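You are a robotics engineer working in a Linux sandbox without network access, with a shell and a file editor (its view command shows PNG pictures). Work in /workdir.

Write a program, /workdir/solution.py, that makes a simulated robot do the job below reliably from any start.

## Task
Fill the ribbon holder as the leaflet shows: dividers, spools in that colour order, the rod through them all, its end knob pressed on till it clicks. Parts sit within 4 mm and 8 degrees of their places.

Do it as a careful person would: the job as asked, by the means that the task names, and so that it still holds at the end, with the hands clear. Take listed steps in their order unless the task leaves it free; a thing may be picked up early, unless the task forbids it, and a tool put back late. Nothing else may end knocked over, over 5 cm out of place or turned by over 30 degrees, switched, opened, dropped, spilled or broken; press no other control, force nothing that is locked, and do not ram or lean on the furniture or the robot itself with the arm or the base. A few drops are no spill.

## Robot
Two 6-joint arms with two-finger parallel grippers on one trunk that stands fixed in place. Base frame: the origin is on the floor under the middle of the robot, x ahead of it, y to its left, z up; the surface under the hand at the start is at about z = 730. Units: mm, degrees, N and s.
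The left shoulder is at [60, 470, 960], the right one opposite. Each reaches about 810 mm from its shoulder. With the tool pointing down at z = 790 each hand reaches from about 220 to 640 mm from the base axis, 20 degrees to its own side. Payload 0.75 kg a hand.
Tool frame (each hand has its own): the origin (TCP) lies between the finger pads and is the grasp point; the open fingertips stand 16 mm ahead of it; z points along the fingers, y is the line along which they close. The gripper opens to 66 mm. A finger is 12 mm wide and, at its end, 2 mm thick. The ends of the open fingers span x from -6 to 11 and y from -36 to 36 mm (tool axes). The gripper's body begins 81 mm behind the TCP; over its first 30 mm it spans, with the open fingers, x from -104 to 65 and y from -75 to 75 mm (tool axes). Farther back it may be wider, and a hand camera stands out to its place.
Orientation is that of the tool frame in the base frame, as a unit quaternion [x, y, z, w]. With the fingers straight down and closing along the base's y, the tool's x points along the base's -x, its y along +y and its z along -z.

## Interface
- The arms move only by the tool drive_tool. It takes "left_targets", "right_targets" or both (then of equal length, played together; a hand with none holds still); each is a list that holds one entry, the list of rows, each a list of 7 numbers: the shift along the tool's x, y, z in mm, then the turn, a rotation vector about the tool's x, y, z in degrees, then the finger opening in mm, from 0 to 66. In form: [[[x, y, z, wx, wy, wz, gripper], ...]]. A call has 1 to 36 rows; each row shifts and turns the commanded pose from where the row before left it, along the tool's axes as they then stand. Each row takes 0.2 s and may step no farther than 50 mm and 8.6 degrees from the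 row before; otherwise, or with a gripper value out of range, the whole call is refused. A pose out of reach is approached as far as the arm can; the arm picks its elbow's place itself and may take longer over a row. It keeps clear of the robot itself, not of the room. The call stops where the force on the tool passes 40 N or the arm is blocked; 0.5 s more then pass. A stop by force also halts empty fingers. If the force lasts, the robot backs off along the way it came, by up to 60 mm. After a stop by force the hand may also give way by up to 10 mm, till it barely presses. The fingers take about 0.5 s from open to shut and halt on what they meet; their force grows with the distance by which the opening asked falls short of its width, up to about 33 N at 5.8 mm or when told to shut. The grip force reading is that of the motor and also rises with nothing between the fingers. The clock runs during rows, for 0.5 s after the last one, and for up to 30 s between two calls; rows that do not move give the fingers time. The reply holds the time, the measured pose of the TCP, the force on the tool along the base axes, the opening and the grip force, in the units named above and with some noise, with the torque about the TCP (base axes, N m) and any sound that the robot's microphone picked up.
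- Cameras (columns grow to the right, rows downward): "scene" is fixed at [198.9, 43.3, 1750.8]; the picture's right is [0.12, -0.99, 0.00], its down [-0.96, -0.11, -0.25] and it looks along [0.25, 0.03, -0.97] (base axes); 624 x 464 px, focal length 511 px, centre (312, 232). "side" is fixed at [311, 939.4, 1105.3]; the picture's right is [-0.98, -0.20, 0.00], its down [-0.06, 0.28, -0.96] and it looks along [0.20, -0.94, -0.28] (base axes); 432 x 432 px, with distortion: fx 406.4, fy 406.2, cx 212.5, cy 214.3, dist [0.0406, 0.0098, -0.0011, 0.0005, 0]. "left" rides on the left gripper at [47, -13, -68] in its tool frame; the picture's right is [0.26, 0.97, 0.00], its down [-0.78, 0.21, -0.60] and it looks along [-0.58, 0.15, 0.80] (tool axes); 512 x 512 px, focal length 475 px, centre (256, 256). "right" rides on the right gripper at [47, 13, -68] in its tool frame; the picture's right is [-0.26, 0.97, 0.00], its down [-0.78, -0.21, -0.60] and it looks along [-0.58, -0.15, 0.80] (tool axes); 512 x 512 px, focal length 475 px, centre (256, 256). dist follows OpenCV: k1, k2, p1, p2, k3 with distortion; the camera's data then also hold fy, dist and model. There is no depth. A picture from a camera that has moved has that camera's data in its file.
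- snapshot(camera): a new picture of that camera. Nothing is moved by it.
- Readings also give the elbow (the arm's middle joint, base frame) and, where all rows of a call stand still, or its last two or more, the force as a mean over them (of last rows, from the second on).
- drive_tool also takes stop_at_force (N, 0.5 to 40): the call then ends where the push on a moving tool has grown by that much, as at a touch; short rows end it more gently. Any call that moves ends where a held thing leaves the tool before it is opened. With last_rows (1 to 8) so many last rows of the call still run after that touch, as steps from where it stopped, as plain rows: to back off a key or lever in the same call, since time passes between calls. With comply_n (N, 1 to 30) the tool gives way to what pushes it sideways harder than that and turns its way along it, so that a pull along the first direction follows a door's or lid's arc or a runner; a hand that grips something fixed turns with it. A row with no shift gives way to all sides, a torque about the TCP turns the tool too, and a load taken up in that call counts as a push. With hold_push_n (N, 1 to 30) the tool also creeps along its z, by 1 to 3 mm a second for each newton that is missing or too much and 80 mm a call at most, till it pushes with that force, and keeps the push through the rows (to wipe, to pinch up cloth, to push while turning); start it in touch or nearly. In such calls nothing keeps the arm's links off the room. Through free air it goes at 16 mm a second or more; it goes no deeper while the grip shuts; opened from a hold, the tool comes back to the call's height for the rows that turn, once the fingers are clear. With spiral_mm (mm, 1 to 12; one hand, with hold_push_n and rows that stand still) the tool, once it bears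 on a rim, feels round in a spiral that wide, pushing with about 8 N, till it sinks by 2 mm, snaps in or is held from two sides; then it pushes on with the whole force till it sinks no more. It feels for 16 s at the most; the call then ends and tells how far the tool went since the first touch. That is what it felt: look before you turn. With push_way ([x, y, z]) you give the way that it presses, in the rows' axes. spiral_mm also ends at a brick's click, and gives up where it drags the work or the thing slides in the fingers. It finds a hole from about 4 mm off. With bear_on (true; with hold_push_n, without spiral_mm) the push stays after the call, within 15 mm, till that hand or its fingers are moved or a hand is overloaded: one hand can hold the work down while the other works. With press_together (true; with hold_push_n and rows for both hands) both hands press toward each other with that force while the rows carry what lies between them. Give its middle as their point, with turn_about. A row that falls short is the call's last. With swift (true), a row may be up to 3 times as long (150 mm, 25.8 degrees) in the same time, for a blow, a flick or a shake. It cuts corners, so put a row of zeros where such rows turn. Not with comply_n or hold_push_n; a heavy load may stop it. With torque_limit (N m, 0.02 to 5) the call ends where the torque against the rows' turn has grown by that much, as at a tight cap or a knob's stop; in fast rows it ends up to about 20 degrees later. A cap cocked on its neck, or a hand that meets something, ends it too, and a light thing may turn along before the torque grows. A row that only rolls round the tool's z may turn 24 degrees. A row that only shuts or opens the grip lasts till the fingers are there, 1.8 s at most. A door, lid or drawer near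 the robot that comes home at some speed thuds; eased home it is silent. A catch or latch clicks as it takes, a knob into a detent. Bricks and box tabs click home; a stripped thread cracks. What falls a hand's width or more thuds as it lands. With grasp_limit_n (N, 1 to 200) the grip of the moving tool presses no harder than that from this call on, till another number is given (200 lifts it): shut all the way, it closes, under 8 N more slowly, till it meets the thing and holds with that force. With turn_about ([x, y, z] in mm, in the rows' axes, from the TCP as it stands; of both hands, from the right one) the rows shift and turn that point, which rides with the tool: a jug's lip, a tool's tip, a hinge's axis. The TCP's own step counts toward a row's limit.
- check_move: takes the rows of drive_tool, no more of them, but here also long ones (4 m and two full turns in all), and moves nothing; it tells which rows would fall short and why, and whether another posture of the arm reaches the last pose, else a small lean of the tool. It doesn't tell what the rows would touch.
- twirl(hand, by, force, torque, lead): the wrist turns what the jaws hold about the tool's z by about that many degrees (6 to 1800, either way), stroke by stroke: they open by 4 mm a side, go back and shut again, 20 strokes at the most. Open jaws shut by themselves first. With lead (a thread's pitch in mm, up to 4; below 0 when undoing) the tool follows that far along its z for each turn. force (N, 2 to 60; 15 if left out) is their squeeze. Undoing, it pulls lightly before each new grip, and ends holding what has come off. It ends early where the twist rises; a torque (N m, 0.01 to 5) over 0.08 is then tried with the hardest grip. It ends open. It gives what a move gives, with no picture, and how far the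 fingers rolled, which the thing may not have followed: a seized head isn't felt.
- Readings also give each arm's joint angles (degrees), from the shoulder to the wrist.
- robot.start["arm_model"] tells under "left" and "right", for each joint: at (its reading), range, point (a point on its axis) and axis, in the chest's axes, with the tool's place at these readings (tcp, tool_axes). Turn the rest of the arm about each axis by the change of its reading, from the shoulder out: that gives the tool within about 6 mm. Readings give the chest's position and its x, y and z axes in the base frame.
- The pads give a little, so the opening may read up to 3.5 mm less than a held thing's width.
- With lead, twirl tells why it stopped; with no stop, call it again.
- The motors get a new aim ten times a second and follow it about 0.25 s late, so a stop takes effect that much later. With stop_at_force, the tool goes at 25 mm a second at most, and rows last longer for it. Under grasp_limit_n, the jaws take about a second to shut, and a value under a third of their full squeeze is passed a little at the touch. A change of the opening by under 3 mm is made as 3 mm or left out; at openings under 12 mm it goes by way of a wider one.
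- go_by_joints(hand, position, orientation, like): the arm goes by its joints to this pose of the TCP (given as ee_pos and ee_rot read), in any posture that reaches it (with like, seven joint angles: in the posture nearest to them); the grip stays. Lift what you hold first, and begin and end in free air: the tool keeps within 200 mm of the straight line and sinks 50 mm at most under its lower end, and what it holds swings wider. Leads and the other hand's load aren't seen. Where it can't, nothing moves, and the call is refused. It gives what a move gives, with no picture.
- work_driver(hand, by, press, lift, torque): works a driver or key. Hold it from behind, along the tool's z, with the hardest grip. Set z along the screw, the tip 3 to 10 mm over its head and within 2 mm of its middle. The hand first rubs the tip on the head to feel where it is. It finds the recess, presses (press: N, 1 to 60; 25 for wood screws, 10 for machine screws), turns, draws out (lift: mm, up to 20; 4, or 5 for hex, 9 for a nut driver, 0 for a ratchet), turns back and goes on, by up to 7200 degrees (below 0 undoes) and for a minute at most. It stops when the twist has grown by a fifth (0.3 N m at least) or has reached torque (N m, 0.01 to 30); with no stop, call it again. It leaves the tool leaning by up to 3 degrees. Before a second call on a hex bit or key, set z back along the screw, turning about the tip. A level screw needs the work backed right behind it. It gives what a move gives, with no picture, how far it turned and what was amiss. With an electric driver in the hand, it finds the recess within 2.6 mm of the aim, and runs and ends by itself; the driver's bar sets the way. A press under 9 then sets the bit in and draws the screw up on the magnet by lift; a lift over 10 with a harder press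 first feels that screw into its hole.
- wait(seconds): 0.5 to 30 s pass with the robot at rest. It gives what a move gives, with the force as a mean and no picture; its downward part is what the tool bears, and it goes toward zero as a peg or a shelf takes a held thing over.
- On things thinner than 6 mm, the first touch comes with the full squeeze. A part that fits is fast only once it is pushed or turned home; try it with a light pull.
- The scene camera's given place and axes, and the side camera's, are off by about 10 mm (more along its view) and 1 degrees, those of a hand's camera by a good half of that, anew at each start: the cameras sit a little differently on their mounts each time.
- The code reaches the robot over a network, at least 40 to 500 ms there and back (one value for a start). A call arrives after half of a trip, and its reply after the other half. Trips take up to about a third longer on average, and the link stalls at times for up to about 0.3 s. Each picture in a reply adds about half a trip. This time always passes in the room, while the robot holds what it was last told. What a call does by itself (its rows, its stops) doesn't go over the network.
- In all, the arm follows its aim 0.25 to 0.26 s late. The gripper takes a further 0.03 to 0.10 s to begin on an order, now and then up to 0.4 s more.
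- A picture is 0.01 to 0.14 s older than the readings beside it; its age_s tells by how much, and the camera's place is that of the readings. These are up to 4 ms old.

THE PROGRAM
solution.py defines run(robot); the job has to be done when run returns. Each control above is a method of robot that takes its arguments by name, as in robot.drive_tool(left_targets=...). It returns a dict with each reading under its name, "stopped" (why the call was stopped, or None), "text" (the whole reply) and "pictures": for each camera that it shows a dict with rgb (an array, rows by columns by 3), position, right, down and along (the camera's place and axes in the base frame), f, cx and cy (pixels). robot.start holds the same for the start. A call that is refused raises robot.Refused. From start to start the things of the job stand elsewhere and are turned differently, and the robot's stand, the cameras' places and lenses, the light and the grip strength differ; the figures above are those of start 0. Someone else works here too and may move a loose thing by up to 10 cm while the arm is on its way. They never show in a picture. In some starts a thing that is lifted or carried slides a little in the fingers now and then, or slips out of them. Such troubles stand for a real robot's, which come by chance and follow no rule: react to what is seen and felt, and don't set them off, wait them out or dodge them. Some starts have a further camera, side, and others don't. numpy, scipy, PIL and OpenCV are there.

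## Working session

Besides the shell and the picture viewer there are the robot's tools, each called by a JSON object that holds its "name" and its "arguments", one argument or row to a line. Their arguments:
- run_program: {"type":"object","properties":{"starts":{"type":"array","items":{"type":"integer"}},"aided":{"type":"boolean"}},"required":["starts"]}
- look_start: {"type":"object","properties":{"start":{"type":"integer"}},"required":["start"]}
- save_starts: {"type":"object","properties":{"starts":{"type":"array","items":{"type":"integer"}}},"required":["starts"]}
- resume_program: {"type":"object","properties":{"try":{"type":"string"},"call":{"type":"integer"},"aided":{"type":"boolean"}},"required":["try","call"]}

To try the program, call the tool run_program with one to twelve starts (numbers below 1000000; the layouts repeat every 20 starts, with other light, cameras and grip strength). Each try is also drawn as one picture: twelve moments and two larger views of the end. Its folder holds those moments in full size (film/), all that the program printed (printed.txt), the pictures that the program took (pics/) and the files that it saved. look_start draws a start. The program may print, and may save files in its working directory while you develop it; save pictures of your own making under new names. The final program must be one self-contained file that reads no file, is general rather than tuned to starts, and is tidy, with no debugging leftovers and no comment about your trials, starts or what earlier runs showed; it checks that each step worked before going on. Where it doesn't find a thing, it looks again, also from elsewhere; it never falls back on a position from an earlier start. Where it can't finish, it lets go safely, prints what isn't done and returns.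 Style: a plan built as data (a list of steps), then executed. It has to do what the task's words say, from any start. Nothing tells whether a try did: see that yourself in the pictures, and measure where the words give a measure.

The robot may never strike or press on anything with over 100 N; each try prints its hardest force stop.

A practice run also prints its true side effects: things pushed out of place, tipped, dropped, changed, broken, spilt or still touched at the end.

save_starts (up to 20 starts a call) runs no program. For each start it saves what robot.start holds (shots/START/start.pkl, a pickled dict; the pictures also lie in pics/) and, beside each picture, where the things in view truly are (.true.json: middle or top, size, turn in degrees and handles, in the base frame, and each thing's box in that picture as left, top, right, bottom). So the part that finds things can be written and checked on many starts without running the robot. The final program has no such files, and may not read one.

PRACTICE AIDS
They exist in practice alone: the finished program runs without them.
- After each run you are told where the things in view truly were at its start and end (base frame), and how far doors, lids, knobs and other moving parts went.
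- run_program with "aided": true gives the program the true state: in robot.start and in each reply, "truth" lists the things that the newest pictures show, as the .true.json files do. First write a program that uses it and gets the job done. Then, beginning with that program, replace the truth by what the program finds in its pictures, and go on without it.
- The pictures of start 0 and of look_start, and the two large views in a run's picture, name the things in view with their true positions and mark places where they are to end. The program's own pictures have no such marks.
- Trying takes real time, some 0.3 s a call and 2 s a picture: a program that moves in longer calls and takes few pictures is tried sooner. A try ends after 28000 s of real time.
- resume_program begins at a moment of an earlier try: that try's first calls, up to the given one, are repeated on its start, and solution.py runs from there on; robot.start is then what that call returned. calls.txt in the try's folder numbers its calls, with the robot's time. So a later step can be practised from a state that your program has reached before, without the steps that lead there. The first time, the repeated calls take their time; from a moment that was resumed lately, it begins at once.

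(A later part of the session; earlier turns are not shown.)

```bash
cd /workdir; cat src/6_job.py
```

```text
# ------------------------------------------------------------------ the job

DIVIDER_SEATS = [shift(0, y, HOLDER_FLOOR) for y in GROOVES]
SPOOL_SEATS = {colour: shift(0, y, HOLDER_FLOOR + SPOOL_RADIUS) for colour, y in zip(COLOUR_ORDER, BAYS)}
HEAD_SEAT = shift(0, HOLDER_END, HOLE_HEIGHT)
NIPPING = [pinch(shift(z=SPOOL_RADIUS - 6), 18, lean, 0) for lean in LEANS]
POKE = turn(y=35) @ DOWN @ shift(x=5, z=-FINGER_END)  # the tool with the corner of its fingertips on a face that looks along z
PULSES = (15, 18, 21, 24, 27, 30, 34, 38)  # N


def spiral(radius, count):
    """Aims that spread evenly from the middle of a disc outwards."""
    angles = np.radians(137.5 * np.arange(count) - 47.5)
    return radius * np.sqrt(np.linspace(0, 1, count))[:, None] * np.c_[np.cos(angles), np.sin(angles)]


class Job(Handler):
    """The steps of the job. Seats are poses in the holder's frame."""

    clicked = False

    def get_ready(self):
        for arm in self.arms:
            arm.settle()
            arm.calibrate()
        self.find_board()
        for arm, point in ((self.left, (-30, 0, 0)), (self.right, (-50, -200, 0))):
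            self.view(arm, np.array(point, float), 280)

    def recover(self):
        """After trouble, find out anew where everything is, and empty the hands."""
        if self.overhead is not None:
            self.survey()
        self.empty_hands()

    def offset(self, arm, seat):
        """How the held part lies from a seat."""
        return twist(inv(self.holder.pose @ seat) @ arm.tool @ arm.hold, np.eye(4))

    def watch(self, arm):
        """Look, and make sure that the holder, as far as it shows, is where it is thought to be."""
        self.look(arm)
        if self.holder.seen > 30 and self.holder.support < 0.5:
            raise Trouble("the holder is not where it was expected")

    def sits(self, part, seat):
        """Whether a divider or a spool, as last seen, is in its seat."""
        if part.pose is None:
            return False
        off = inv(self.holder.pose @ seat) @ part.pose
        square = abs(off[1, 1]) > 0.99 and (part.shape is SPOOL or off[2, 2] > 0.99)
        return square and norm(off[:3, 3]) < (7 if part.shape is SPOOL else 3.5)

    def check_seated(self, arm, part, seat):
        part.pose, part.rides_on = self.holder.pose @ seat, self.holder.name
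        part.doubt = np.r_[0.5, 0.3, 0.3, 0.3, 0.3, 0.3] if part.shape is DIVIDER else np.r_[1.5, 1.5, 0.3, 0.3, 0, 1.5]
        arm.opening = 66
        view = self.vantage(arm, part.pose[:3, 3] + (0, 0, 10), 150)
        if view is not None:
            arm.move((view, FAST))
        self.confirm(arm, part, (0.7, 0.4, 2, 0.5, 2, 0.5) if part.shape is DIVIDER else (2, 2, 2, 0.5, 0, 2))
        say('SEATED', part.name, P(inv(self.holder.pose @ seat) @ part.pose), 'holder', P(self.holder.pose))  #dev
        if not self.sits(part, seat):
            part.rides_on = None
            raise Trouble(f"the {part.name} does not sit in its place")

    def slot_divider(self, number):
        divider = self.dividers[number]
        seat, mouth = DIVIDER_SEATS[number], shift(0, GROOVES[number], HOLDER_SIDE)
        if self.sits(divider, seat):
            divider.rides_on = self.holder.name
            return
        arm = self.fetch(divider, self.holder.pose @ seat, self.arms)

        def over(x, y, z):
            return self.holder.pose @ mouth @ shift(x, y, z) @ inv(arm.hold)

        arm.travel(over(0, 0, 9))
        trim = np.zeros(2)
        for aim in ((0, 0), (0, 0), (-1, 0), (1, 0), (-0.5, 0.6), (-0.5, -0.6), (-1.8, 0), (1.8, 0)):
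            self.watch(arm)
            say('  over', self.offset(arm, mouth), 'hold', twist(arm.hold, arm.grasped))  #dev
            arm.move((over(*aim - trim, 4), 6), (over(*aim - trim, -3.5), 3), free=False)
            landed = self.offset(arm, mouth)
            say('  PECK', aim, landed, arm.force)  #dev
            if landed[2] < -1 and self.lower(arm, self.holder.pose @ mouth @ shift(*landed[:2], -6), 1) < 1.5:
                break
            trim += 0.4 * (landed[:2] - aim)
            arm.move((shift(z=7 - self.offset(arm, mouth)[2]) @ arm.tool, 5))
        else:
            raise Trouble(f"the {divider.name} did not enter its grooves")
        self.lower(arm, self.holder.pose @ seat @ shift(*self.offset(arm, seat)[:2]), 1)
        self.release(arm, 16)
        self.check_seated(arm, divider, seat)

    def lay_spool(self, colour):
        spool, seat = self.spools[colour], SPOOL_SEATS[colour]
        if self.sits(spool, seat):
            spool.rides_on = self.holder.name
            return
        arm = self.fetch(spool, self.holder.pose @ seat, self.arms)

        def over(height):
            return self.holder.pose @ seat @ shift(z=height) @ inv(arm.hold)

        def sinks_to(height):
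            self.watch(arm)
            say('  over', self.offset(arm, seat), 'hold', twist(arm.hold, arm.grasped))  #dev
            arm.move((over(height + 12), 5), (over(height), 5), free=False)
            return self.offset(arm, seat)[2] < height + 4

        arm.travel(over(54))
        for _ in range(3):
            if sinks_to(36) and sinks_to(8):
                break
            arm.move((shift(z=54 - self.offset(arm, seat)[2]) @ arm.tool, 8))
        else:
            raise Trouble(f"the {spool.name} did not enter its bay")
        self.seat_spool(arm, seat)

    def seat_spool(self, arm, seat):
        """Let the held spool down in the middle of its bay, as far as the fingers keep clear of the rim."""
        spool = arm.held
        tips = carry(seat @ inv(arm.hold), [finger_corner(0, 1, 0, near, 0) for near in (0, 1)])
        rim = HOLDER_TOP if abs(seat[1, 3]) > GROOVES[0] else HOLDER_FLOOR + DIVIDER_HEIGHT + 0.5
        lowest = max(rim - tips[:, 2].min(), -0.5)
        self.creep(arm, seat, lambda: inv(arm.hold), (0, 0), (max(lowest, 2), max(lowest, 2), lowest))
        self.release(arm, arm.width + 5)
        self.check_seated(arm, spool, seat)

    def centre_spools(self):
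        """Look at the spools from close by, and set any that stands at one side of its bay in the middle."""
        if not self.clicked:
            for colour in COLOUR_ORDER:
                self.lay_spool(colour)
        middle = carry(self.holder.pose, (0, 0, HOLE_HEIGHT))
        arm = self.nearest(middle)
        arm.opening = 66
        self.view(arm, middle, 180)
        self.look(arm, self.spools.values(), (2, 2, 0.5, 0.3, 0, 1.5))
        say('INSPECT', *[P(inv(self.holder.pose @ seat) @ self.spools[colour].pose)[:3] for colour, seat in SPOOL_SEATS.items() if self.spools[colour].pose is not None], np.array([part.support for part in self.parts]) * 100)  #dev
        for colour, spool in self.spools.items():
            if spool.support < 0.5 or not self.sits(spool, SPOOL_SEATS[colour]):
                self.check_seated(arm, spool, SPOOL_SEATS[colour])
        for _, colour in itertools.product(range(3), COLOUR_ORDER):
            spool, seat = self.spools[colour], SPOOL_SEATS[colour]
            x, y, _ = (inv(self.holder.pose @ seat) @ spool.pose)[:3, 3]
            if abs(y) > 1.6:
                say('NIP', colour, '%.1f %.1f' % (x, y))  #dev
                self.nip(spool, seat, x, y)

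    def nip(self, spool, seat, x, y):
        """Take a spool that stands so far from its seat by its top, and seat it anew."""
        arm, grip = max(itertools.product(self.arms, NIPPING),
                        key=lambda pair: min(pair[0].comfort(self.holder.pose @ seat @ pair[1].tool), EASY_ELBOW))
        self.make_way(arm)
        arm.opening = grip.width + 6
        arm.settle()
        arm.travel(self.holder.pose @ seat @ shift(x, y, 20) @ grip.tool)
        out = self.creep(arm, seat, lambda: grip.tool, (x, 0.7 * y), (12, 9, 6, 3, 0))
        if out < 3:
            arm.grip(0)
        say('  gap', arm.gap)  #dev
        if arm.pinches(grip.width):
            arm.held, arm.width = spool, grip.width
            arm.hold = arm.grasped = inv(shift(z=out) @ grip.tool)
            self.seat_spool(arm, seat)
        else:
            arm.grip(grip.width + 6)
            arm.move((shift(z=25) @ arm.tool, 7))
            self.check_seated(arm, spool, seat)

    def take_head(self):
        """Take the rod by its head with the left hand, where it sticks in the holder."""
        pose = self.rod.pose
        upright = max((pose @ likeness for likeness in LIKENESSES[ROD]), key=lambda pose: pose[2, 2])
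        grip = max(FITTING[ROD], key=lambda grip: min(self.left.comfort(upright @ grip.tool), EASY_ELBOW))
        self.grasp(self.rod, Hold(self.left, grip, upright, 50, 0, 0), upright[:3, :3] @ (0, 20, 25))

    def rod_along(self, out, aim=(0, 0)):
        """The left tool's pose with the rod so far from home, and its tip off the axis by the aim."""
        inside = ROD_TIP - out
        sway = (shift(aim[0], 0, aim[1]) if inside < 30 else
                turn(x=-np.degrees(aim[1] / inside), z=np.degrees(aim[0] / inside)))
        return self.holder.pose @ HEAD_SEAT @ sway @ shift(y=out) @ inv(self.left.hold)

    def thread_rod(self):
        arm, rod = self.left, self.rod
        if rod.pose is not None and self.in_holder(carry(rod.pose, [(0, 25 - ROD_TIP, 0), (0, -ROD_TIP, 0)])):
            self.make_way(arm)
            self.take_head()
            self.back_holder()
        else:
            self.fetch(rod, self.holder.pose @ HEAD_SEAT, [arm])
            arm.travel(shift(z=15) @ self.rod_along(ROD_TIP + 20))
            self.back_holder()
            self.watch(arm)
            arm.move((self.rod_along(ROD_TIP + 8), 6))
            self.watch(arm)
        home = self.feed_rod()
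        self.back_off(self.right)
        if not home:
            out = self.offset(arm, HEAD_SEAT)[1]
            arm.move((self.rod_along(out + 5), 4), (self.rod_along(ROD_TIP + 20), 8), free=False)
            raise Trouble("the rod does not go through")
        self.release(arm, arm.width + 14)
        rod.pose, rod.doubt = self.holder.pose @ HEAD_SEAT, np.r_[0.5, 1.5, 0.5, 0.3, 0, 0.3]
        self.confirm(arm, rod, 2 * rod.doubt)
        say('SEATED rod', P(inv(self.holder.pose @ HEAD_SEAT) @ rod.pose), 'holder', P(self.holder.pose))  #dev
        if norm((inv(self.holder.pose @ HEAD_SEAT) @ rod.pose)[:3, 3]) > 5:
            raise Trouble("the rod is not home")
        rod.rides_on = self.holder.name

    def in_holder(self, points):
        """Whether any of these points lies in the bore that runs through the holder and the spools."""
        x, y, z = carry(inv(self.holder.pose @ HEAD_SEAT), points).T
        return ((np.hypot(x, z) < 9) & (y < 2) & (y > -ROD_TIP)).any()

    def back_holder(self):
        """Set the right hand's open fingertips against the holder's end, so that the rod cannot push it away."""
        arm, seat = self.right, self.end_seat(self.right)
        arm.opening = 36
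        arm.settle()
        arm.travel(shift(z=15) @ self.holder.pose @ seat @ shift(z=35) @ POKE)
        self.creep(arm, seat, lambda: POKE, (0, 0), (24, 16, 9, 5, 2, 0))

    def feed_rod(self):
        """Push the held rod in by short steps and feel round for any hole that it misses; tells whether it got home.

        From close by the camera sees too little of rod and holder, so the last stretch goes by the hands' readings.
        """
        left, right, hold = self.left, self.right, self.left.hold
        backing, given = right.tool, 0

        def push_to(out, aim):
            nonlocal backing, given
            left.move((self.rod_along(out - given, aim), 4), free=False)
            right.take(left.reply)
            if out > 75:
                self.look(left)
                left.hold, backing = hold, right.tool
            given = twist(backing, right.tool)[:3] @ self.holder.pose[:3, 1]
            say('  FEED %.1f' % out, np.array(aim), self.offset(left, HEAD_SEAT) + (0, given, 0, 0, 0, 0), 'tip', carry(inv(self.holder.pose @ HEAD_SEAT) @ left.tool @ left.hold, [(0, -ROD_TIP, 0)])[0], left.force, 'holder', P(self.holder.pose)[[0, 1, 5]], 'given %.1f' % given)  #dev
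            return self.offset(left, HEAD_SEAT)[1] + given

        aim, aims, caught = np.zeros(2), [], np.inf
        out = self.offset(left, HEAD_SEAT)[1]
        while out > 0.5:
            before, target = out, max(out - 9, -3)
            out = push_to(target, aim)
            if before - out < 0.4 * (before - target):
                if out < 3.5:
                    break
                if out < caught - 4:
                    caught, aims = out, list(aim + spiral(4.5, 14)[1:])
                say('CAUGHT %.1f' % out)  #dev
                if not aims:
                    return False
                aim = aims.pop(0)
                out = push_to(out + 3, aim)
        return True

    def end_seat(self, arm):
        """The frame on a hand's end of the holder: z points out along the rod, x is spun to suit the arm."""
        side = 1 if arm is self.left else -1
        seats = [shift(0, side * HOLDER_END, HOLE_HEIGHT) @ turn(x=-90 * side) @ turn(z=-side * (90 + spin))
                 for spin in (0, 10, 20, 30)]
        return max(seats, key=lambda seat: min(arm.comfort(self.holder.pose @ seat @ shift(z=15) @ POKE), 70))

    def creep(self, arm, seat, tool, aim, outs):
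        """Bring a tool pose along a seat's axis through these distances, correcting its sideways miss at each."""
        trim = np.zeros(2)
        for number, out in enumerate(outs):
            if number % 2 == 0:
                self.watch(arm)
            arm.move((self.holder.pose @ seat @ shift(*aim - trim, out) @ tool(), 3), free=False)
            reached = (inv(self.holder.pose @ seat) @ arm.tool @ inv(tool()))[:3, 3]
            say('  creep %.1f' % out, np.array(aim), reached, 'trim', trim, arm.force)  #dev
            trim += 0.7 * (reached[:2] - aim)
        return reached[2]

    def face_end(self, arm, part):
        """Bring the open hand before the rod's head or the knob, and make sure that it is there."""
        approach = self.holder.pose @ self.end_seat(arm) @ shift(z=KNOB_HEIGHT + 25) @ POKE
        arm.opening = 66
        if norm(twist(approach, arm.tool)[:3]) > 45:
            arm.travel(shift(z=20) @ approach)
            self.watch(arm)
        arm.move((approach, 8))
        self.confirm(arm, part, (0.7, 3, 0.7, 1, 0, 1))

    def touch_end(self, arm, part, gap):
        """Set the fingertips, a little apart, on the rod's head or the knob, and push that to within this gap."""
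        self.face_end(arm, part)
        seat = self.end_seat(arm)
        out = (inv(self.holder.pose @ seat) @ part.pose)[2, 3]
        arm.grip(12)
        self.creep(arm, seat, lambda: POKE, (0, 0), KNOB_HEIGHT + np.r_[out + np.arange(13, 3, -3), min(out, gap) + 0.5])

    def knob_on_rod(self):
        """Whether the knob, as last seen, is on the rod's tip."""
        if self.knob.pose is None:
            return False
        off = inv(self.holder.pose @ self.end_seat(self.right)) @ self.knob.pose
        return norm(off[:2, 3]) < 4 and off[2, 2] > 0.95 and abs(off[2, 3]) < 12

    def fit_knob(self):
        """Press knob and rod together in the grips that put them on or, at a second go, with the fingertips."""
        try:
            if not self.knob_on_rod():
                self.start_knob()
                checkpoint(self, 'started')  #dev
                self.clicked = self.press() and self.withstands_pull()
            elif not self.clicked:
                self.touch_end(self.left, self.rod, 0.5)
                self.touch_end(self.right, self.knob, KNOB_LIP)
                self.clicked = self.press()
        finally:
            self.leave_ends()
        self.knob.pose = self.holder.pose @ self.end_seat(self.right) @ shift(z=2)
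        self.knob.rides_on, self.knob.doubt = self.holder.name, np.r_[0.5, 1, 0.5, 0.5, 0, 0.5]
        self.face_end(self.right, self.knob)
        say('SEATED knob', P(inv(self.holder.pose @ self.end_seat(self.right)) @ self.knob.pose), self.knob.seen, self.knob.support, 'holder', P(self.holder.pose))  #dev
        if not self.clicked:
            raise Trouble("the knob did not click home")

    def leave_ends(self):
        """Let go of the rod and of the knob on it, and draw the hands back along the rod."""
        for arm in self.arms:
            if arm.held and arm.held.rides_on:
                arm.held.pose, arm.held = arm.tool @ arm.hold, None
                arm.grip(arm.width + 14)
        for arm in self.arms:
            self.back_off(arm)

    def back_off(self, arm):
        """Draw a hand that is at its end of the holder back along the rod."""
        seat = self.holder.pose @ self.end_seat(arm)
        if norm(arm.tool[:3, 3] - seat[:3, 3]) < 50:
            arm.move((shift(*25 * seat[:3, 2]) @ arm.tool, 5), free=False)

    def start_knob(self):
        """Slip the knob over the rod's tip, while the left hand keeps the rod home."""
        left, right, seat = self.left, self.right, self.end_seat(self.right)

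        def along(out):
            return self.holder.pose @ seat @ shift(z=out) @ inv(right.hold)

        self.clicked = False
        self.fetch(self.knob, self.holder.pose @ seat, [right])
        right.travel(shift(z=25) @ along(50))
        self.watch(right)
        right.move((along(30), 8))
        self.take_head()
        checkpoint(self, 'both')  #dev
        for aim in spiral(2.6, 12):
            left.move((self.rod_along(-1), 3), free=False)
            backing = left.tool
            out = self.creep(right, seat, lambda: inv(right.hold), aim, (26, 23, 20, 17, 14.5, KNOB_LIP))
            left.take(right.reply)
            out -= twist(backing, left.tool)[:3] @ self.holder.pose[:3, 1]
            say('  KNOB', np.array(aim), 'out %.1f' % out, twist(left.tool, backing))  #dev
            if out < 9:
                self.knob.rides_on = self.holder.name
                return
            right.move((along(29), 4), free=False)
        raise Trouble("the knob does not go onto the rod")

    def press(self):
        """Press the hands toward each other along the rod, in ever harder pulses; tells whether the knob clicked."""
        axis = self.holder.pose[:3, 1]
        self.push([arm.tool for arm in self.arms], [2, 4, 4])
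        anchors = [arm.tool for arm in self.arms]
        for force in PULSES:
            ramp = np.linspace(3, force, force // 10 + 2).tolist()
            clicked = "snap" in self.push(anchors, ramp[1:] + 3 * [force] + ramp[::-1])
            drifts = np.array([twist(arm.tool, anchor)[:3] for arm, anchor in zip(self.arms, anchors)])
            say('  PRESS', force, clicked, *[twist(arm.tool, anchor) for arm, anchor in zip(self.arms, anchors)], 'closed %.1f' % ((drifts[1] - drifts[0]) @ axis), self.left.force, self.right.force)  #dev
            if clicked or norm(drifts, axis=1).max() > 6:
                break
        return clicked

    def withstands_pull(self):
        """Whether the hands, holding rod and knob, stay together under a light pull."""
        anchors = [arm.tool for arm in self.arms]
        self.push(anchors, [0, -1, -2, -2])
        left, right = (twist(arm.tool, anchor)[:3] @ self.holder.pose[:3, 1] for arm, anchor in zip(self.arms, anchors))
        say('  PULL %.1f' % (left - right))  #dev
        self.push(anchors, [0, 1, 2])
        return left - right < 2

    def push(self, poses, forces):
        """Let both hands press inward along the rod with these forces, a row each; returns what was heard.

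        Sounds between two calls are not reported, so a pulse has to begin and end within one.
        """
        axis = self.holder.pose[:3, 1]
        rows = [[], []]
        for force in forces:
            steps = [arm.rows([arm.pressing(pose, way * force * axis)]) for arm, pose, way in zip(self.arms, poses, (-1, 1))]
            for own, step in zip(rows, steps):
                own += step + [[0] * 6 + step[-1][6:]] * (max(map(len, steps)) - len(step))
        reply = self.robot.drive_tool(left_targets=rows[:1], right_targets=rows[1:])
        for arm in self.arms:
            arm.take(reply)
            if reply["stopped"]:
                arm.settle()
        return str(reply.get("heard", ""))

    def stand_clear(self):
        self.empty_hands()
        for arm in self.arms:
            self.park(arm)


Step = namedtuple("Step", "text action arguments")
PLAN = [
    Step("find the board and the parts", Job.get_ready, ()),
    *(Step(f"slot divider {number + 1} into its grooves", Job.slot_divider, (number,)) for number in range(len(GROOVES))),
    *(Step(f"lay the {colour} spool in its bay", Job.lay_spool, (colour,)) for colour in COLOUR_ORDER),
    Step("centre the spools in their bays", Job.centre_spools, ()),
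    Step("push the rod through from the left", Job.thread_rod, ()),
    Step("press the knob on till it clicks", Job.fit_knob, ()),
    Step("check that the spools are still centred", Job.centre_spools, ()),
    Step("take the hands clear", Job.stand_clear, ()),
]
ATTEMPTS = 8


def carry_out(job, step):
    """Try a step, taking stock anew after each failure; tells whether it worked."""
    for attempt in range(ATTEMPTS):
        try:
            if attempt:
                job.recover()
            step.action(job, *step.arguments)
            checkpoint(job, step.action.__name__ + ''.join(map(str, step.arguments[:1])))  #dev
            return True
        except (Trouble, job.robot.Refused) as trouble:
            print(f"Trying to {step.text}: {trouble}.")
            say('TROUBLE', step.text, trouble)  #dev
    return False


def run(robot):
    job = Job(robot)
    for number, step in enumerate(PLAN):
        if not carry_out(job, step):
            carry_out(job, PLAN[-1])
            print("Not done: " + "; ".join(step.text for step in PLAN[number:-1]) + ".")
            return
    print("The ribbon holder is filled.")
```

```bash
cd /workdir; cat src/3_arm.py src/5_handling.py | cut -c1-220
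```

```text
# ------------------------------------------------------------------ arms

DOWN = turn(y=180)
TRAVEL_HEIGHT = 140
FAST = 36  # mm a row
EASY_ELBOW, USABLE_ELBOW = 50, 37
TRUNK_FRONT, TRUNK_TOP = 180, 945  # the robot's body with its margin, in the base frame


def solve(forward, pose, joints):
    """Joint angles near the given ones at which forward() gives the pose, and the miss that is left."""
    for _ in range(40):
        reached, slopes = forward(joints)[:2]
        miss = twist(pose, reached)
        if abs(miss).max() < 0.002:
            break
        step = np.linalg.solve(slopes.T @ slopes + 1e-4 * np.eye(6), slopes.T @ miss)
        joints = joints + step * min(1, 20 / abs(step).max())
    return joints, abs(miss).max()


def lever(offset):
    """Takes a twist about a point to the same twist about a point at this offset from it."""
    matrix = np.eye(6)
    matrix[:3, 3:] = np.radians(np.cross(np.eye(3), offset)).T
    return matrix


class Chain:
    """An arm's kinematics as the robot reads them, in the base frame."""

    REAL = [0, 1, 3, 4, 5, 6]

    def __init__(self, start, side):
        model = start["arm_model"][side]
        chest = frame(np.array(start["chest axes"]).T, start["chest position"])
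        self.home, self.limits, points, axes = (np.array(model[key])[self.REAL]
                                                for key in ("at", "range", "point", "axis"))
        self.points, self.axes = carry(chest, points), unit(axes @ chest[:3, :3].T)
        self.tool = chest @ frame(np.array(model["tool_axes"]).T, model["tcp"])

    def forward(self, joints):
        """The tool's pose, and its twist for a degree of each joint."""
        pose, axes, points = np.eye(4), [], []
        for axis, point, angle in zip(self.axes, self.points, joints - self.home):
            axes.append(pose[:3, :3] @ axis)
            points.append(carry(pose, point))
            pose = pose @ shift(*point) @ turn(*axis * angle) @ shift(*-point)
        pose = pose @ self.tool
        return pose, np.c_[np.radians(np.cross(axes, pose[:3, 3] - points)), axes].T


class Arm:
    """Moves one hand in the bench frame.

    How far the tool truly lies from its readings is learnt on the way, by a Kalman filter
    that the hand camera feeds.
    """

    # Errors of the readings: joint zeros, joint sag, the bench's place, and a rest that is local.
    DOUBT = np.r_[0.6, 0.6, 0.8, 2.2, 2.2, 3.2, 0.01, 0.06, 0.1, 0.3, 0.4, 0.01,
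                  18, 18, 5, 0.3, 0.3, 1.1, 1.2, 1.2, 1.2, 0.4, 0.4, 0.4]
    LOCAL = slice(18, 24)
    JITTER = np.r_[0.3, 0.3, 0.3, 0.15, 0.15, 0.15]
    STRAIGHT_ELBOW = 22
    STIFFNESS = np.r_[1.2, 3.0, 4.4, 1.3, 1.6, 1.4]  # N m a degree

    def __init__(self, robot, side):
        self.robot, self.side = robot, side
        self.chain = Chain(robot.start, side)
        self.joints = self.chain.home
        self.aim = self.take(robot.start)
        self.opening = 66.0
        self.command = self.joints
        self.read_mount = self.mount = inv(self.aim) @ Picture(robot.start["pictures"][side]).given
        self.base = np.eye(4)
        self.errors, self.covariance = np.zeros(len(self.DOUBT)), np.diag(self.DOUBT ** 2)
        self.looked_from = self.aim
        self.held, self.width, self.hold, self.grasped = None, 0, np.eye(4), np.eye(4)

    # What the arm knows about itself.

    def take(self, reply):
        """Take in a reply's readings."""
        self.reply = reply
        self.gap = reply[self.side + "_opening"]
        self.force = np.array(reply[self.side + "_ft_force"])
        pose = frame(Rotation.from_quat(reply[self.side + "_ee_rot"]).as_matrix(), reply[self.side + "_ee_pos"])
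        self.joints = solve(self.chain.forward, pose, np.array(reply[self.side + "_joint angles"])[Chain.REAL])[0]
        return pose

    def forward(self, joints):
        """The tool's true pose at these readings, and its twists for the joints and for the errors."""
        load = self.chain.forward(joints)[1][2]
        pose, slopes = self.chain.forward(joints + self.errors[:6] + self.errors[6:12] * load)
        base = nudge(self.base, self.errors[12:18], np.zeros(3))
        pose, slopes = base @ pose, np.kron(np.eye(2), base[:3, :3]) @ slopes
        return (nudge(pose, self.errors[self.LOCAL]), slopes,
                np.c_[slopes, slopes * load, lever(pose[:3, 3]), np.eye(6)])

    @property
    def tool(self):
        return self.forward(self.joints)[0]

    @property
    def shoulder(self):
        return carry(self.base, self.chain.points[1])

    def pinches(self, width):
        return width - min(4, width * 0.6) < self.gap < width + 2

    def joints_for(self, pose, seed=None):
        """Joint angles that reach a pose, or None."""
        joints, miss = solve(self.forward, pose, self.chain.home if seed is None else seed)
        if seed is None:
            joints = (joints + 180) % 360 - 180
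        within = (joints > self.chain.limits[:, 0] + 3).all() and (joints < self.chain.limits[:, 1] - 3).all()
        return joints if miss < 0.01 and within and joints[2] > self.STRAIGHT_ELBOW else None

    def comfort(self, pose):
        """How far elbow and wrist are from straight, at a pose and on the way down to it; 0 if it can't be had."""
        low = self.joints_for(pose)
        high = None if low is None else self.joints_for(shift(z=max(TRAVEL_HEIGHT - pose[2, 3], 0)) @ pose, low)
        if high is None or abs(low[5]) > 160:
            return 0
        x, _, z = carry(self.chain.forward(low)[0], hand_points(66)).T
        return 0 if ((x < TRUNK_FRONT) & (z < TRUNK_TOP)).any() else min(low[2], high[2], 2.5 * low[4], 2.5 * high[4])

    def picture(self):
        """A new picture from the hand camera; the doubt about the tool grows with the way since the last."""
        picture = Picture(self.robot.snapshot(camera=self.side)["pictures"][self.side])
        read = picture.given @ inv(self.read_mount)
        self.joints = solve(self.chain.forward, read, self.joints)[0]
        keep = np.ones(len(self.errors))
        keep[self.LOCAL] = np.exp(-norm(twist(read, self.looked_from) * [1, 1, 1, 4, 4, 4]) / 200)
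        self.errors = self.errors * keep
        self.covariance = self.covariance * np.outer(keep, keep) + np.diag((1 - keep ** 2) * self.DOUBT ** 2)
        self.covariance[self.LOCAL, self.LOCAL] += np.diag(self.JITTER ** 2)
        self.looked_from = read
        return picture

    def calibrate(self):
        """Find how the camera sits on the hand, from the fingers in its picture."""
        spread = np.kron(np.eye(2), self.read_mount[:3, :3]) * [4, 4, 8, 0.55, 0.55, 0.55]
        for opening in (66, 50, 35):
            self.grip(opening)
            picture = self.picture()
            fingers = Thing("fingers", fingers_shape(self.gap), np.eye(4), (0, 0.1, 0, 0, 0, 0))
            fit = max((Fit(picture, self.read_mount, [fingers], spread) for _ in range(6)), key=lambda fit: fit.support)
            say('calibrate', self.side, opening, len(fit.points), '%.2f' % fit.support, fit.errors)  #dev
            if fit.support > 0.85:
                self.mount, self.opening = fit.camera, 66
                return
        raise Trouble(f"the {self.side} camera does not make out its fingers")

    def fit(self, picture, things, widen=1.0):
        pose, _, slopes = self.forward(self.joints)
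        spread = widen * np.linalg.cholesky(slopes @ self.covariance @ slopes.T)
        return Fit(picture, pose @ self.mount, things, spread, pose[:3, 3])

    def learn(self, fit):
        """Correct the model of the readings by a fit of the hand camera's picture."""
        slopes = self.forward(self.joints)[2]
        before = slopes @ self.covariance @ slopes.T
        gain = self.covariance @ slopes.T @ inv(before)
        left = fit.spreads[0] @ fit.camera_error()[1]
        self.covariance = self.covariance - gain @ (before - left @ left.T) @ gain.T
        for _ in range(3):
            self.errors = self.errors + gain @ twist(fit.camera @ inv(self.mount), self.tool)

    # Moves.

    def rows(self, commands):
        """The rows that take the robot's aim through these joint commands."""
        rows = []
        for joints in commands:
            start, way = self.aim, twist(self.chain.forward(joints)[0], self.aim)
            count = int(max(norm(way[:3]) / 49, norm(way[3:]) / 8.4)) + 1
            for k in range(1, count + 1):
                row = twist(inv(self.aim) @ nudge(start, way * k / count), np.eye(4)).round(2)
                rows.append([*row.tolist(), float(self.opening)])
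                self.aim = self.aim @ nudge(np.eye(4), row)
        self.command = commands[-1]
        return rows

    def drive(self, commands):
        """Send joint commands; returns why the robot stopped, if it did."""
        rows = self.rows(commands)
        for first in range(0, len(rows), 36):
            reply = self.robot.drive_tool(**{self.side + "_targets": [rows[first:first + 36]]})
            self.take(reply)
            if reply["stopped"]:
                self.settle()
                break
        if self.held and not self.pinches(self.width):
            lost, self.held = self.held, None
            lost.pose = self.tool @ self.hold
            lost.lose()
            raise Trouble(f"the {lost.name} slipped out of the fingers")
        return reply["stopped"]

    def settle(self):
        """Command the arm to stay where it is. Rows are relative, so this also fixes where they start from."""
        self.command = self.joints + self.lead(self.joints, 0)
        self.aim = self.chain.forward(self.command)[0]
        try:
            self.take(self.robot.go_by_joints(
                hand=self.side, position=self.aim[:3, 3].tolist(), like=np.insert(self.command, 2, 0).tolist(),
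                orientation=Rotation.from_matrix(self.aim[:3, :3]).as_quat().tolist()))
        except self.robot.Refused:
            pass

    def lead(self, joints, ways):
        """How far the command must lie beyond joints that sag and that slide these ways against friction."""
        load = -self.chain.forward(joints)[1][2]
        sag = np.r_[0, 0.194 * load[1] - 0.11 * load[2], 0.09 * load[2], 0.12 * load[3], 0, 0]
        return ways * np.r_[0.15, 0.07 + 0.085 * load[1], 0.34, 0.09, 0.12, 0.08] - sag

    def pressing(self, pose, force):
        """The joint command with which the tool, held at a pose, presses with this force."""
        joints = solve(self.forward, pose, self.joints)[0]
        torques = np.degrees(force @ self.forward(joints)[1][:3]) / 1000
        return joints + self.lead(joints, 0) + torques / self.STIFFNESS

    def path(self, legs, ease=True):
        """Joint angles, row by row, along straight legs given as (pose, mm a row); None if out of reach."""
        poses = [self.tool] + [pose for pose, _ in legs]
        ways = [twist(end, start) for start, end in zip(poses, poses[1:])]
        lengths = [max(norm(way[:3]), 5 * norm(way[3:]), 0.01) for way in ways]
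        path, done = [self.joints], 0
        for start, way, length, (_, pace) in zip(poses, ways, lengths, legs):
            share = 0
            while share < 1:
                step = min(pace, 3 + 1.5 * done, 0.5 + 0.45 * (sum(lengths) - done) if ease else pace)
                step = min(step, (1 - share) * length + 1e-6)
                share, done = share + step / length, done + step
                path.append(self.joints_for(nudge(start, way * share), path[-1]))
                if path[-1] is None:
                    return None

    def follow(self, path, free=True):
        """Drive along a joint path, leading each joint by as much as it will trail."""
        if path is None:
            raise Trouble(f"the {self.side} hand does not reach that far")
        ways, commands = np.zeros(6), []
        for before, joints in zip(path, path[1:]):
            ways = np.clip(ways + (joints - before) / 0.08, -1, 1)
            commands.append(joints + self.lead(joints, ways))
        stopped = self.drive(commands)
        if free and stopped:
            raise Trouble(f"the {self.side} arm was stopped: {stopped}")

    def move(self, *legs, ease=True, free=True):
        self.follow(self.path(legs, ease), free)

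    def travel(self, pose, ease=True):
        """Go to a pose over the top of everything on the bench: straight if that can be, else by the joints."""
        here = self.tool
        height = max(TRAVEL_HEIGHT, min(here[2, 3], pose[2, 3]))
        stations = [shift(z=height - end[2, 3]) @ end for end in (here, pose) if end[2, 3] < height - 12]
        path = self.path([(station, FAST) for station in (*stations, pose)], ease)
        if path is None or norm(twist(pose, here)[3:]) > 50:
            self.follow(self.swing(pose))
            path = self.path([(pose, FAST)], ease)
        self.follow(path)

    def swing(self, pose):
        """A joint path that rises and then swings to high above a pose, or None."""
        for height in range(TRAVEL_HEIGHT + 30, TRAVEL_HEIGHT - 21, -10):
            start, end = (shift(z=max(height - end[2, 3], 0)) @ end for end in (self.tool, pose))
            rise, joints = self.path([(start, FAST)], False), self.joints_for(end)
            if rise is not None and joints is not None:
                angles = np.linspace(0, np.pi, int(abs(joints - rise[-1]).max() / 4) + 3)[1:, None]
                return np.vstack([rise, rise[-1] + (1 - np.cos(angles)) / 2 * (joints - rise[-1])])
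        return None

    def grip(self, *openings):
        """Stop pressing on anything, then move the fingers through these openings."""
        self.drive([self.joints + self.lead(self.joints, 0)])
        for opening in openings:
            self.opening = min(opening, 66)
            self.drive([self.command])


# ------------------------------------------------------------------ handling

class Grip:
    """The tool's pose in a part's frame, the width between the fingers, and how far they feel down before closing."""

    def __init__(self, tool, width, sink=0):
        self.tool, self.width, self.sink = tool, width, sink


def pinch(point, width, lean, beyond, sink=0):
    """The grip that closes along a pose's y axis, leans from its z axis and ends so far beyond its origin."""
    return Grip(point @ turn(y=-lean) @ DOWN @ shift(z=beyond - FINGER_END), width, sink)


def skim(point, width, lean, slant):
    """A grip on a flat divider's rim, with the fingertips on the ground at this slant from the vertical."""
    slant = np.radians(abs(slant))
    return pinch(point, width, lean, (1.7 - 5.05 * np.sin(slant)) / np.cos(slant), 3.5)


LEANS = (10, 15, 20, 25, 30, 35)
TIPPING = (50, -45, 45, 55, -40, -50, 60, 70, -70, 80, -80, 90)
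# The grips with which parts are fitted, then those that serve only to move them or stand them up; the best first.
FITTING = {
    DIVIDER: [pinch(shift(-13, 0, 21), 4, lean, 0) for lean in LEANS],
    SPOOL: [pinch(shift(z=SPOOL_RADIUS - 9), 18, lean, 0) for lean in LEANS],
< truncated lines 313-320 >
..., 53, lean, 5) for lean in (*TIPPING, 20, 0))],
    ROD: [*FITTING[ROD], *(pinch(shift(y=y) @ turn(z=spin), 9, 0, 5) for y in (-50, -90, -15) for spin in (90, -90))],
    KNOB: [pinch(shift(z=9.5), 22, lean, 5.5) for lean in (*LEANS, 0, *range(-10, -181, -10), *range(40, 180, 10))],
}
# The turns that leave a part looking the same.
LIKENESSES = {
    DIVIDER: [turn(z=flip) for flip in (0, 180)],
    SPOOL: [turn(y=spin) @ turn(z=flip) for spin in range(0, 360, 15) for flip in (0, 180)],
    ROD: [turn(y=spin) for spin in range(0, 360, 20)],
    KNOB: [turn(z=spin) for spin in range(0, 360, 20)],
}

Hold = namedtuple("Hold", "arm grip pose opening ease merit")
NO_HOLD = Hold(None, None, None, 0, 0, -np.inf)


def retreat(tool):
    """The steepest way up that stays between the fingers."""
    return unit((0, 0, 1) - tool[2, 1] * tool[:3, 1])


def leg(one, other, arms, grips, elbow):
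    """The best pair of holds, with one hand and grip, at two places; None if there is none."""
    for grip in grips:
        pairs = [(one(arm, grip), other(arm, grip)) for arm in arms
                 if one(arm, grip).ease > elbow and other(arm, grip).ease > elbow]
        if pairs:
            return max(pairs, key=lambda pair: pair[0].merit + pair[1].merit)
    return None


class Handler(Bench):
    """Takes parts from where they lie to where they are needed."""

    def __init__(self, robot):
        super().__init__(robot)
        self.misses = deque(maxlen=3)  # tool poses at which a grasp has just failed

    def free(self, points, margins, but):
        """Whether these points keep clear of what stands on the board."""
        return not any(thing.shape.meets(carry(inv(thing.pose), points), margins)
                       for thing in self.lying() if thing is not but)

    def room(self, part, tool, width):
        """The opening with which the hand fits round a part, at this pose and on its way there; 0 if none."""
        if tool[2, 2] > -0.45 or abs(tool[2, 1]) > 0.8 or any(abs(twist(tool, miss)).max() < 4 for miss in self.misses):
            return 0
        fitting = 0
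        for play, margin in ((0, 0), (6, 0.5), (12, 1.5), (28, 2)):
            opening = min(width + play, 66)
            hand = hand_points(opening)
            points, margins = carry(tool, hand), 0.07 * (FINGER_END - hand[:, 2])
            above = points[:, 2] + BOARD_THICKNESS * (off_board(points) > margins) > margins - 0.5
            if not (above.all() and all(self.free(points + back * retreat(tool), margin + margins, part) for back in (0, 20))):
                break
            fitting = opening if play else 0
        return fitting

    def place(self, part, pose):
        """A function that gives the best hold, for a hand and a grip, on a part that lies at this pose."""
        @functools.cache
        def best_hold(arm, grip):
            holds = [NO_HOLD]
            for likeness in LIKENESSES[part.shape]:
                tool = pose @ likeness @ grip.tool
                opening = self.room(part, tool, grip.width)
                ease = min(arm.comfort(tool), 70 if opening >= grip.width + 12 else EASY_ELBOW) if opening else 0
                if ease > USABLE_ELBOW:
                    merit = ease + opening - 0.2 * norm(twist(tool, DOWN)[3:]) + 40 * -tool[2, 2] - 40 * abs(tool[2, 1])
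                    holds.append(Hold(arm, grip, pose @ likeness, opening, ease, merit))
            return max(holds, key=lambda hold: hold.merit)
        return best_hold

    def spots(self, part):
        """Free places on the board where a part can rest, those that lie best for both hands first."""
        middle = carry(self.left.base, (300, 0, 0))[1]
        corners = part.shape.corners
        bulk = np.array(list(itertools.product(*(np.linspace(low, high, int((high - low) / 12) + 2)
                                                 for low, high in zip(corners.min(0), corners.max(0))))))
        choices = itertools.product((-178, -110, -40, 95), range(-300, 301, 25), range(-180, 180, 30),
                                    range(len(RESTS[part.shape])))
        for x, y, angle, rest in sorted(choices, key=lambda c: c[0] + abs(c[1] - middle) + 1.5 * abs(c[2]) + 150 * c[3]):
            pose = shift(x, y) @ turn(z=angle) @ RESTS[part.shape][rest]
            points = carry(pose, bulk)
            beside_mat = (abs(points[:, :2]) > (MAT_X + 3, MAT_Y + 3)).any(1)
            if beside_mat.all() and off_board(points).max() < -5 and self.free(points, np.full(len(bulk), 12), part):
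                yield self.place(part, pose)

    def route(self, part, goal, arms):
        """The first leg of a part's way to its goal: the hold to take, if any, and that at a spot on the way."""
        @functools.cache
        def end(arm, grip):
            ease = min(arm.comfort(goal @ grip.tool), 70)
            return Hold(arm, grip, goal, 0, ease, ease)

        def last_leg(place, elbow):
            return leg(end, place, arms, FITTING[part.shape], elbow)

        def relay(one, other, elbow=USABLE_ELBOW):
            return leg(one, other, self.arms, MOVING[part.shape], elbow)

        start = self.place(part, part.pose)
        direct = last_leg(start, EASY_ELBOW) or last_leg(start, USABLE_ELBOW)
        if direct:
            return direct[1], None
        spots = list(itertools.islice(self.spots(part), 200))
        for first, last, count in ((EASY_ELBOW, EASY_ELBOW, 20), (EASY_ELBOW, USABLE_ELBOW, 20),
                                   (USABLE_ELBOW, USABLE_ELBOW, len(spots))):
            for spot in spots[:count]:
                if relay(start, spot, first) and last_leg(spot, last):
                    return relay(start, spot, first)
        lasts = list(itertools.islice((spot for spot in spots if last_leg(spot, USABLE_ELBOW)), 12))
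        for elbow, spot in itertools.product((EASY_ELBOW, USABLE_ELBOW), spots):
            if relay(start, spot, elbow) and any(relay(spot, last, elbow) for last in lasts):
                return relay(start, spot, elbow)
        return None, None

    def ways_out(self, part):
        """Free shifts along the board after which a hand could take a part, the shortest first."""
        points = carry(part.pose, part.shape.points[::4]) + (0, 0, 2)
        for length, angle in itertools.product((30, 55, 80), np.radians(range(0, 360, 30))):
            step = length * np.array([np.cos(angle), np.sin(angle), 0])
            if off_board(points + step).max() < 10 and all(
                    self.free(points + share * step, np.full(len(points), margin), part)
                    for share, margin in ((0.4, 0), (1, 8))):
                place = self.place(part, shift(*step) @ part.pose)
                if any(place(arm, grip).ease >= EASY_ELBOW for arm in self.arms for grip in MOVING[part.shape]):
                    yield shift(*step)

    def drag(self, part):
        """With the shut fingertips on its top, draw a part toward a place where a hand can take it."""
        column = carry(part.pose, part.shape.middle) + np.outer(np.arange(60), (0, 0, 1))
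        top = shift(*column[part.shape.depths(carry(inv(part.pose), column)) > -0.5].max(0))
        tools = [pinch(top @ turn(z=spin), 0, lean, -np.radians(5 * lean)).tool
                 for lean in (0, 20, 40) for spin in range(0, 360, 45)]
        for way in self.ways_out(part):
            for tool, arm in itertools.product(tools, self.arms):
                if all(self.room(part, end, 0) and arm.comfort(end) > USABLE_ELBOW for end in (tool, way @ tool)):
                    say('DRAG', part.name, arm.side, way[:3, 3], twist(tool, DOWN))  #dev
                    self.make_way(arm)
                    arm.opening = 66
                    arm.travel(shift(z=25) @ tool)
                    self.look(arm)
                    arm.grip(0)
                    arm.move((shift(z=-5) @ tool, 5), (shift(z=-5) @ way @ tool, 8), free=False)
                    say('  dragged', twist(arm.tool, way @ tool), arm.force)  #dev
                    arm.move((shift(z=30) @ arm.tool, 7))
                    part.lose()
                    self.survey()
                    return
        raise Trouble(f"the {part.name} lies so that no hand can take it")

    def fetch(self, part, goal, arms):
        """Get a part into one of these hands, ready to be fitted, handing it over by way of the board if need be."""
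        for _ in range(6):
            if part.pose is None:
                raise Trouble(f"the {part.name} was not found")
            hold, spot = self.route(part, goal, arms)
            if hold is None:
                self.misses.clear()
                self.drag(part)
                continue
            say('route', part.name, hold.arm.side, 'width', hold.grip.width, 'open', hold.opening, 'ease %.0f' % hold.ease, 'tool', twist(hold.pose @ hold.grip.tool, DOWN), 'grip', twist(hold.grip.tool, DOWN), 'spot', No
            self.pick(part, hold)
            if spot is None:
                return hold.arm
            self.set_down(spot)
        raise Trouble(f"the {part.name} did not get within reach")

    def pick(self, part, hold):
        arm = hold.arm
        self.make_way(arm)
        self.grasp(part, hold, 40 * retreat(hold.pose @ hold.grip.tool))
        part.rides_on = None
        start, way = arm.tool, retreat(arm.tool)
        arm.move((shift(*20 * way) @ start, 7), ease=False, free=False)
        say('  lifted %.1f' % ((arm.tool - start)[:3, 3] @ way))  #dev
        if (arm.tool - start)[:3, 3] @ way < 8:
            arm.move((start, 7), free=False)
            self.release(arm, hold.opening)
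            self.misses.append(start)
            part.lose()
            raise Trouble(f"the {part.name} is caught on something")
        arm.move((shift(*60 * way) @ start, FAST), ease=False)

    def grasp(self, part, hold, approach):
        """Close a hand on a part, coming from this offset and looking on the way."""
        arm, grip, part.pose = hold.arm, hold.grip, hold.pose
        arm.opening = hold.opening
        arm.settle()
        arm.travel(shift(*approach) @ part.pose @ grip.tool)
        self.confirm(arm, part, 2 * part.doubt)
        for share in (0.3, 0) if hold.opening < grip.width + 20 else (0,):
            for _ in range(4):
                target = shift(*share * approach) @ part.pose @ grip.tool
                arm.move((target, 12 if hold.opening >= grip.width + 20 else 4), free=False)
                self.confirm(arm, part)
                miss = twist(inv(shift(*share * approach) @ part.pose @ grip.tool) @ arm.tool, np.eye(4))
                say('  miss', miss)  #dev
                if (abs(miss[:3]) < (2, 1.2, 2)).all():
                    break
        tool = arm.tool  #dev
        if norm(miss[:3]) < 5:
            if grip.sink:
                arm.move((shift(z=-grip.sink) @ target, 2), free=False)
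                say('  sunk', twist(arm.tool, tool), arm.force)  #dev
            arm.grip(0)
        say('  gap', arm.gap, arm.reply[arm.side + '_grip_force'], twist(inv(tool) @ arm.tool, np.eye(4)))  #dev
        if not arm.pinches(grip.width):
            self.misses.append(part.pose @ grip.tool)
            part.lose()
            arm.grip(hold.opening)
            raise Trouble(f"the {part.name} was not gripped")
        slide = twist(inv(arm.tool) @ part.pose @ grip.tool, np.eye(4)) * [1, 0, 1, 0, 1, 0]
        arm.held, arm.width = part, grip.width
        arm.hold = arm.grasped = nudge(np.eye(4), slide) @ inv(grip.tool)

    def lower(self, arm, pose, depth):
        """Let the held part down to so far below a pose, in steps that cannot press hard; returns the height left."""
        height = (arm.tool @ arm.hold - pose)[2, 3]
        while height > -depth + 1:
            target = max(height - 4.5, -depth) if height < 8 else 2
            arm.move((shift(z=target) @ pose @ inv(arm.hold), 4), free=False)
            before, height = height, (arm.tool @ arm.hold - pose)[2, 3]
            say('  lower %.1f' % target, twist(arm.tool @ arm.hold, pose), arm.force)  #dev
            if before - height < 0.5 * (before - target):
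                break
        return height

    def let_go(self, arm, opening, wipe=False):
        """Ease the grip and let the part come to rest between the pads, then open.

        With wipe, the loosened fingers first slide a little way down the part, which frees it if it clings to a pad.
        """
        arm.held = None
        arm.grip(arm.width - 0.6, *[arm.width + 2.8] * (opening > arm.width + 6))
        start = arm.tool
        for depth in (5, 9, 13, 17, 21, 25) if wipe else ():
            arm.move((shift(z=-depth) @ start, 3), free=False)
            say('  wipe', depth, twist(arm.tool, start), arm.force)  #dev
            if start[2, 3] - arm.tool[2, 3] > 2.5:
                break
        arm.grip(opening)

    def withdraw(self, arm):
        away = unit(retreat(arm.tool) - arm.tool[:3, 2])
        arm.move((shift(*22 * away) @ arm.tool, 7), (shift(*40 * away) @ arm.tool, FAST), ease=False)

    def release(self, arm, opening):
        arm.held.pose = arm.tool @ arm.hold
        self.let_go(arm, opening)
        self.withdraw(arm)

    def stands_free(self, arm, part):
        """Whether a part just let go has stayed midway between the open fingers."""
        before = part.pose
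        self.look(arm, [part], 2 * part.doubt)
        say('  free', twist(part.pose, before), part.seen, part.support)  #dev
        return part.support > 0.6 and abs(twist(part.pose, before)[:3] @ arm.tool[:3, 1]) < 5

    def set_down(self, spot):
        arm, part = spot.arm, spot.arm.held
        arm.travel(shift(z=10) @ spot.pose @ inv(arm.hold))
        self.look(arm)
        self.lower(arm, spot.pose, 6)
        for wipe in (False, True, True, True):
            part.pose = nudge(spot.pose, twist(arm.tool @ arm.hold, spot.pose) * [1, 1, 0, 0, 0, 1])
            part.doubt = LEVEL_DOUBT
            self.let_go(arm, spot.opening, wipe)
            if part.shape is not DIVIDER or self.stands_free(arm, part):
                break
            arm.grip(0)
            say('REGRIP', part.name, arm.gap)  #dev
            if not arm.pinches(arm.width):
                break
        if arm.opening < spot.opening:
            arm.grip(spot.opening)
        self.withdraw(arm)
        before = part.pose  #dev
        self.confirm(arm, part, 2 * part.doubt)
        say('  stands', twist(part.pose, before))  #dev

    def empty_hands(self):
        """Set down what the hands hold, on any spots that they reach."""
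        for arm in (arm for arm in self.arms if arm.held):
            grip = Grip(inv(arm.hold), arm.width)
            spot = next((spot(arm, grip) for spot in self.spots(arm.held) if spot(arm, grip).ease), None)
            if spot is None:
                raise Trouble(f"there is no room to put the {arm.held.name} down")
            self.make_way(arm)
            self.set_down(spot)
```

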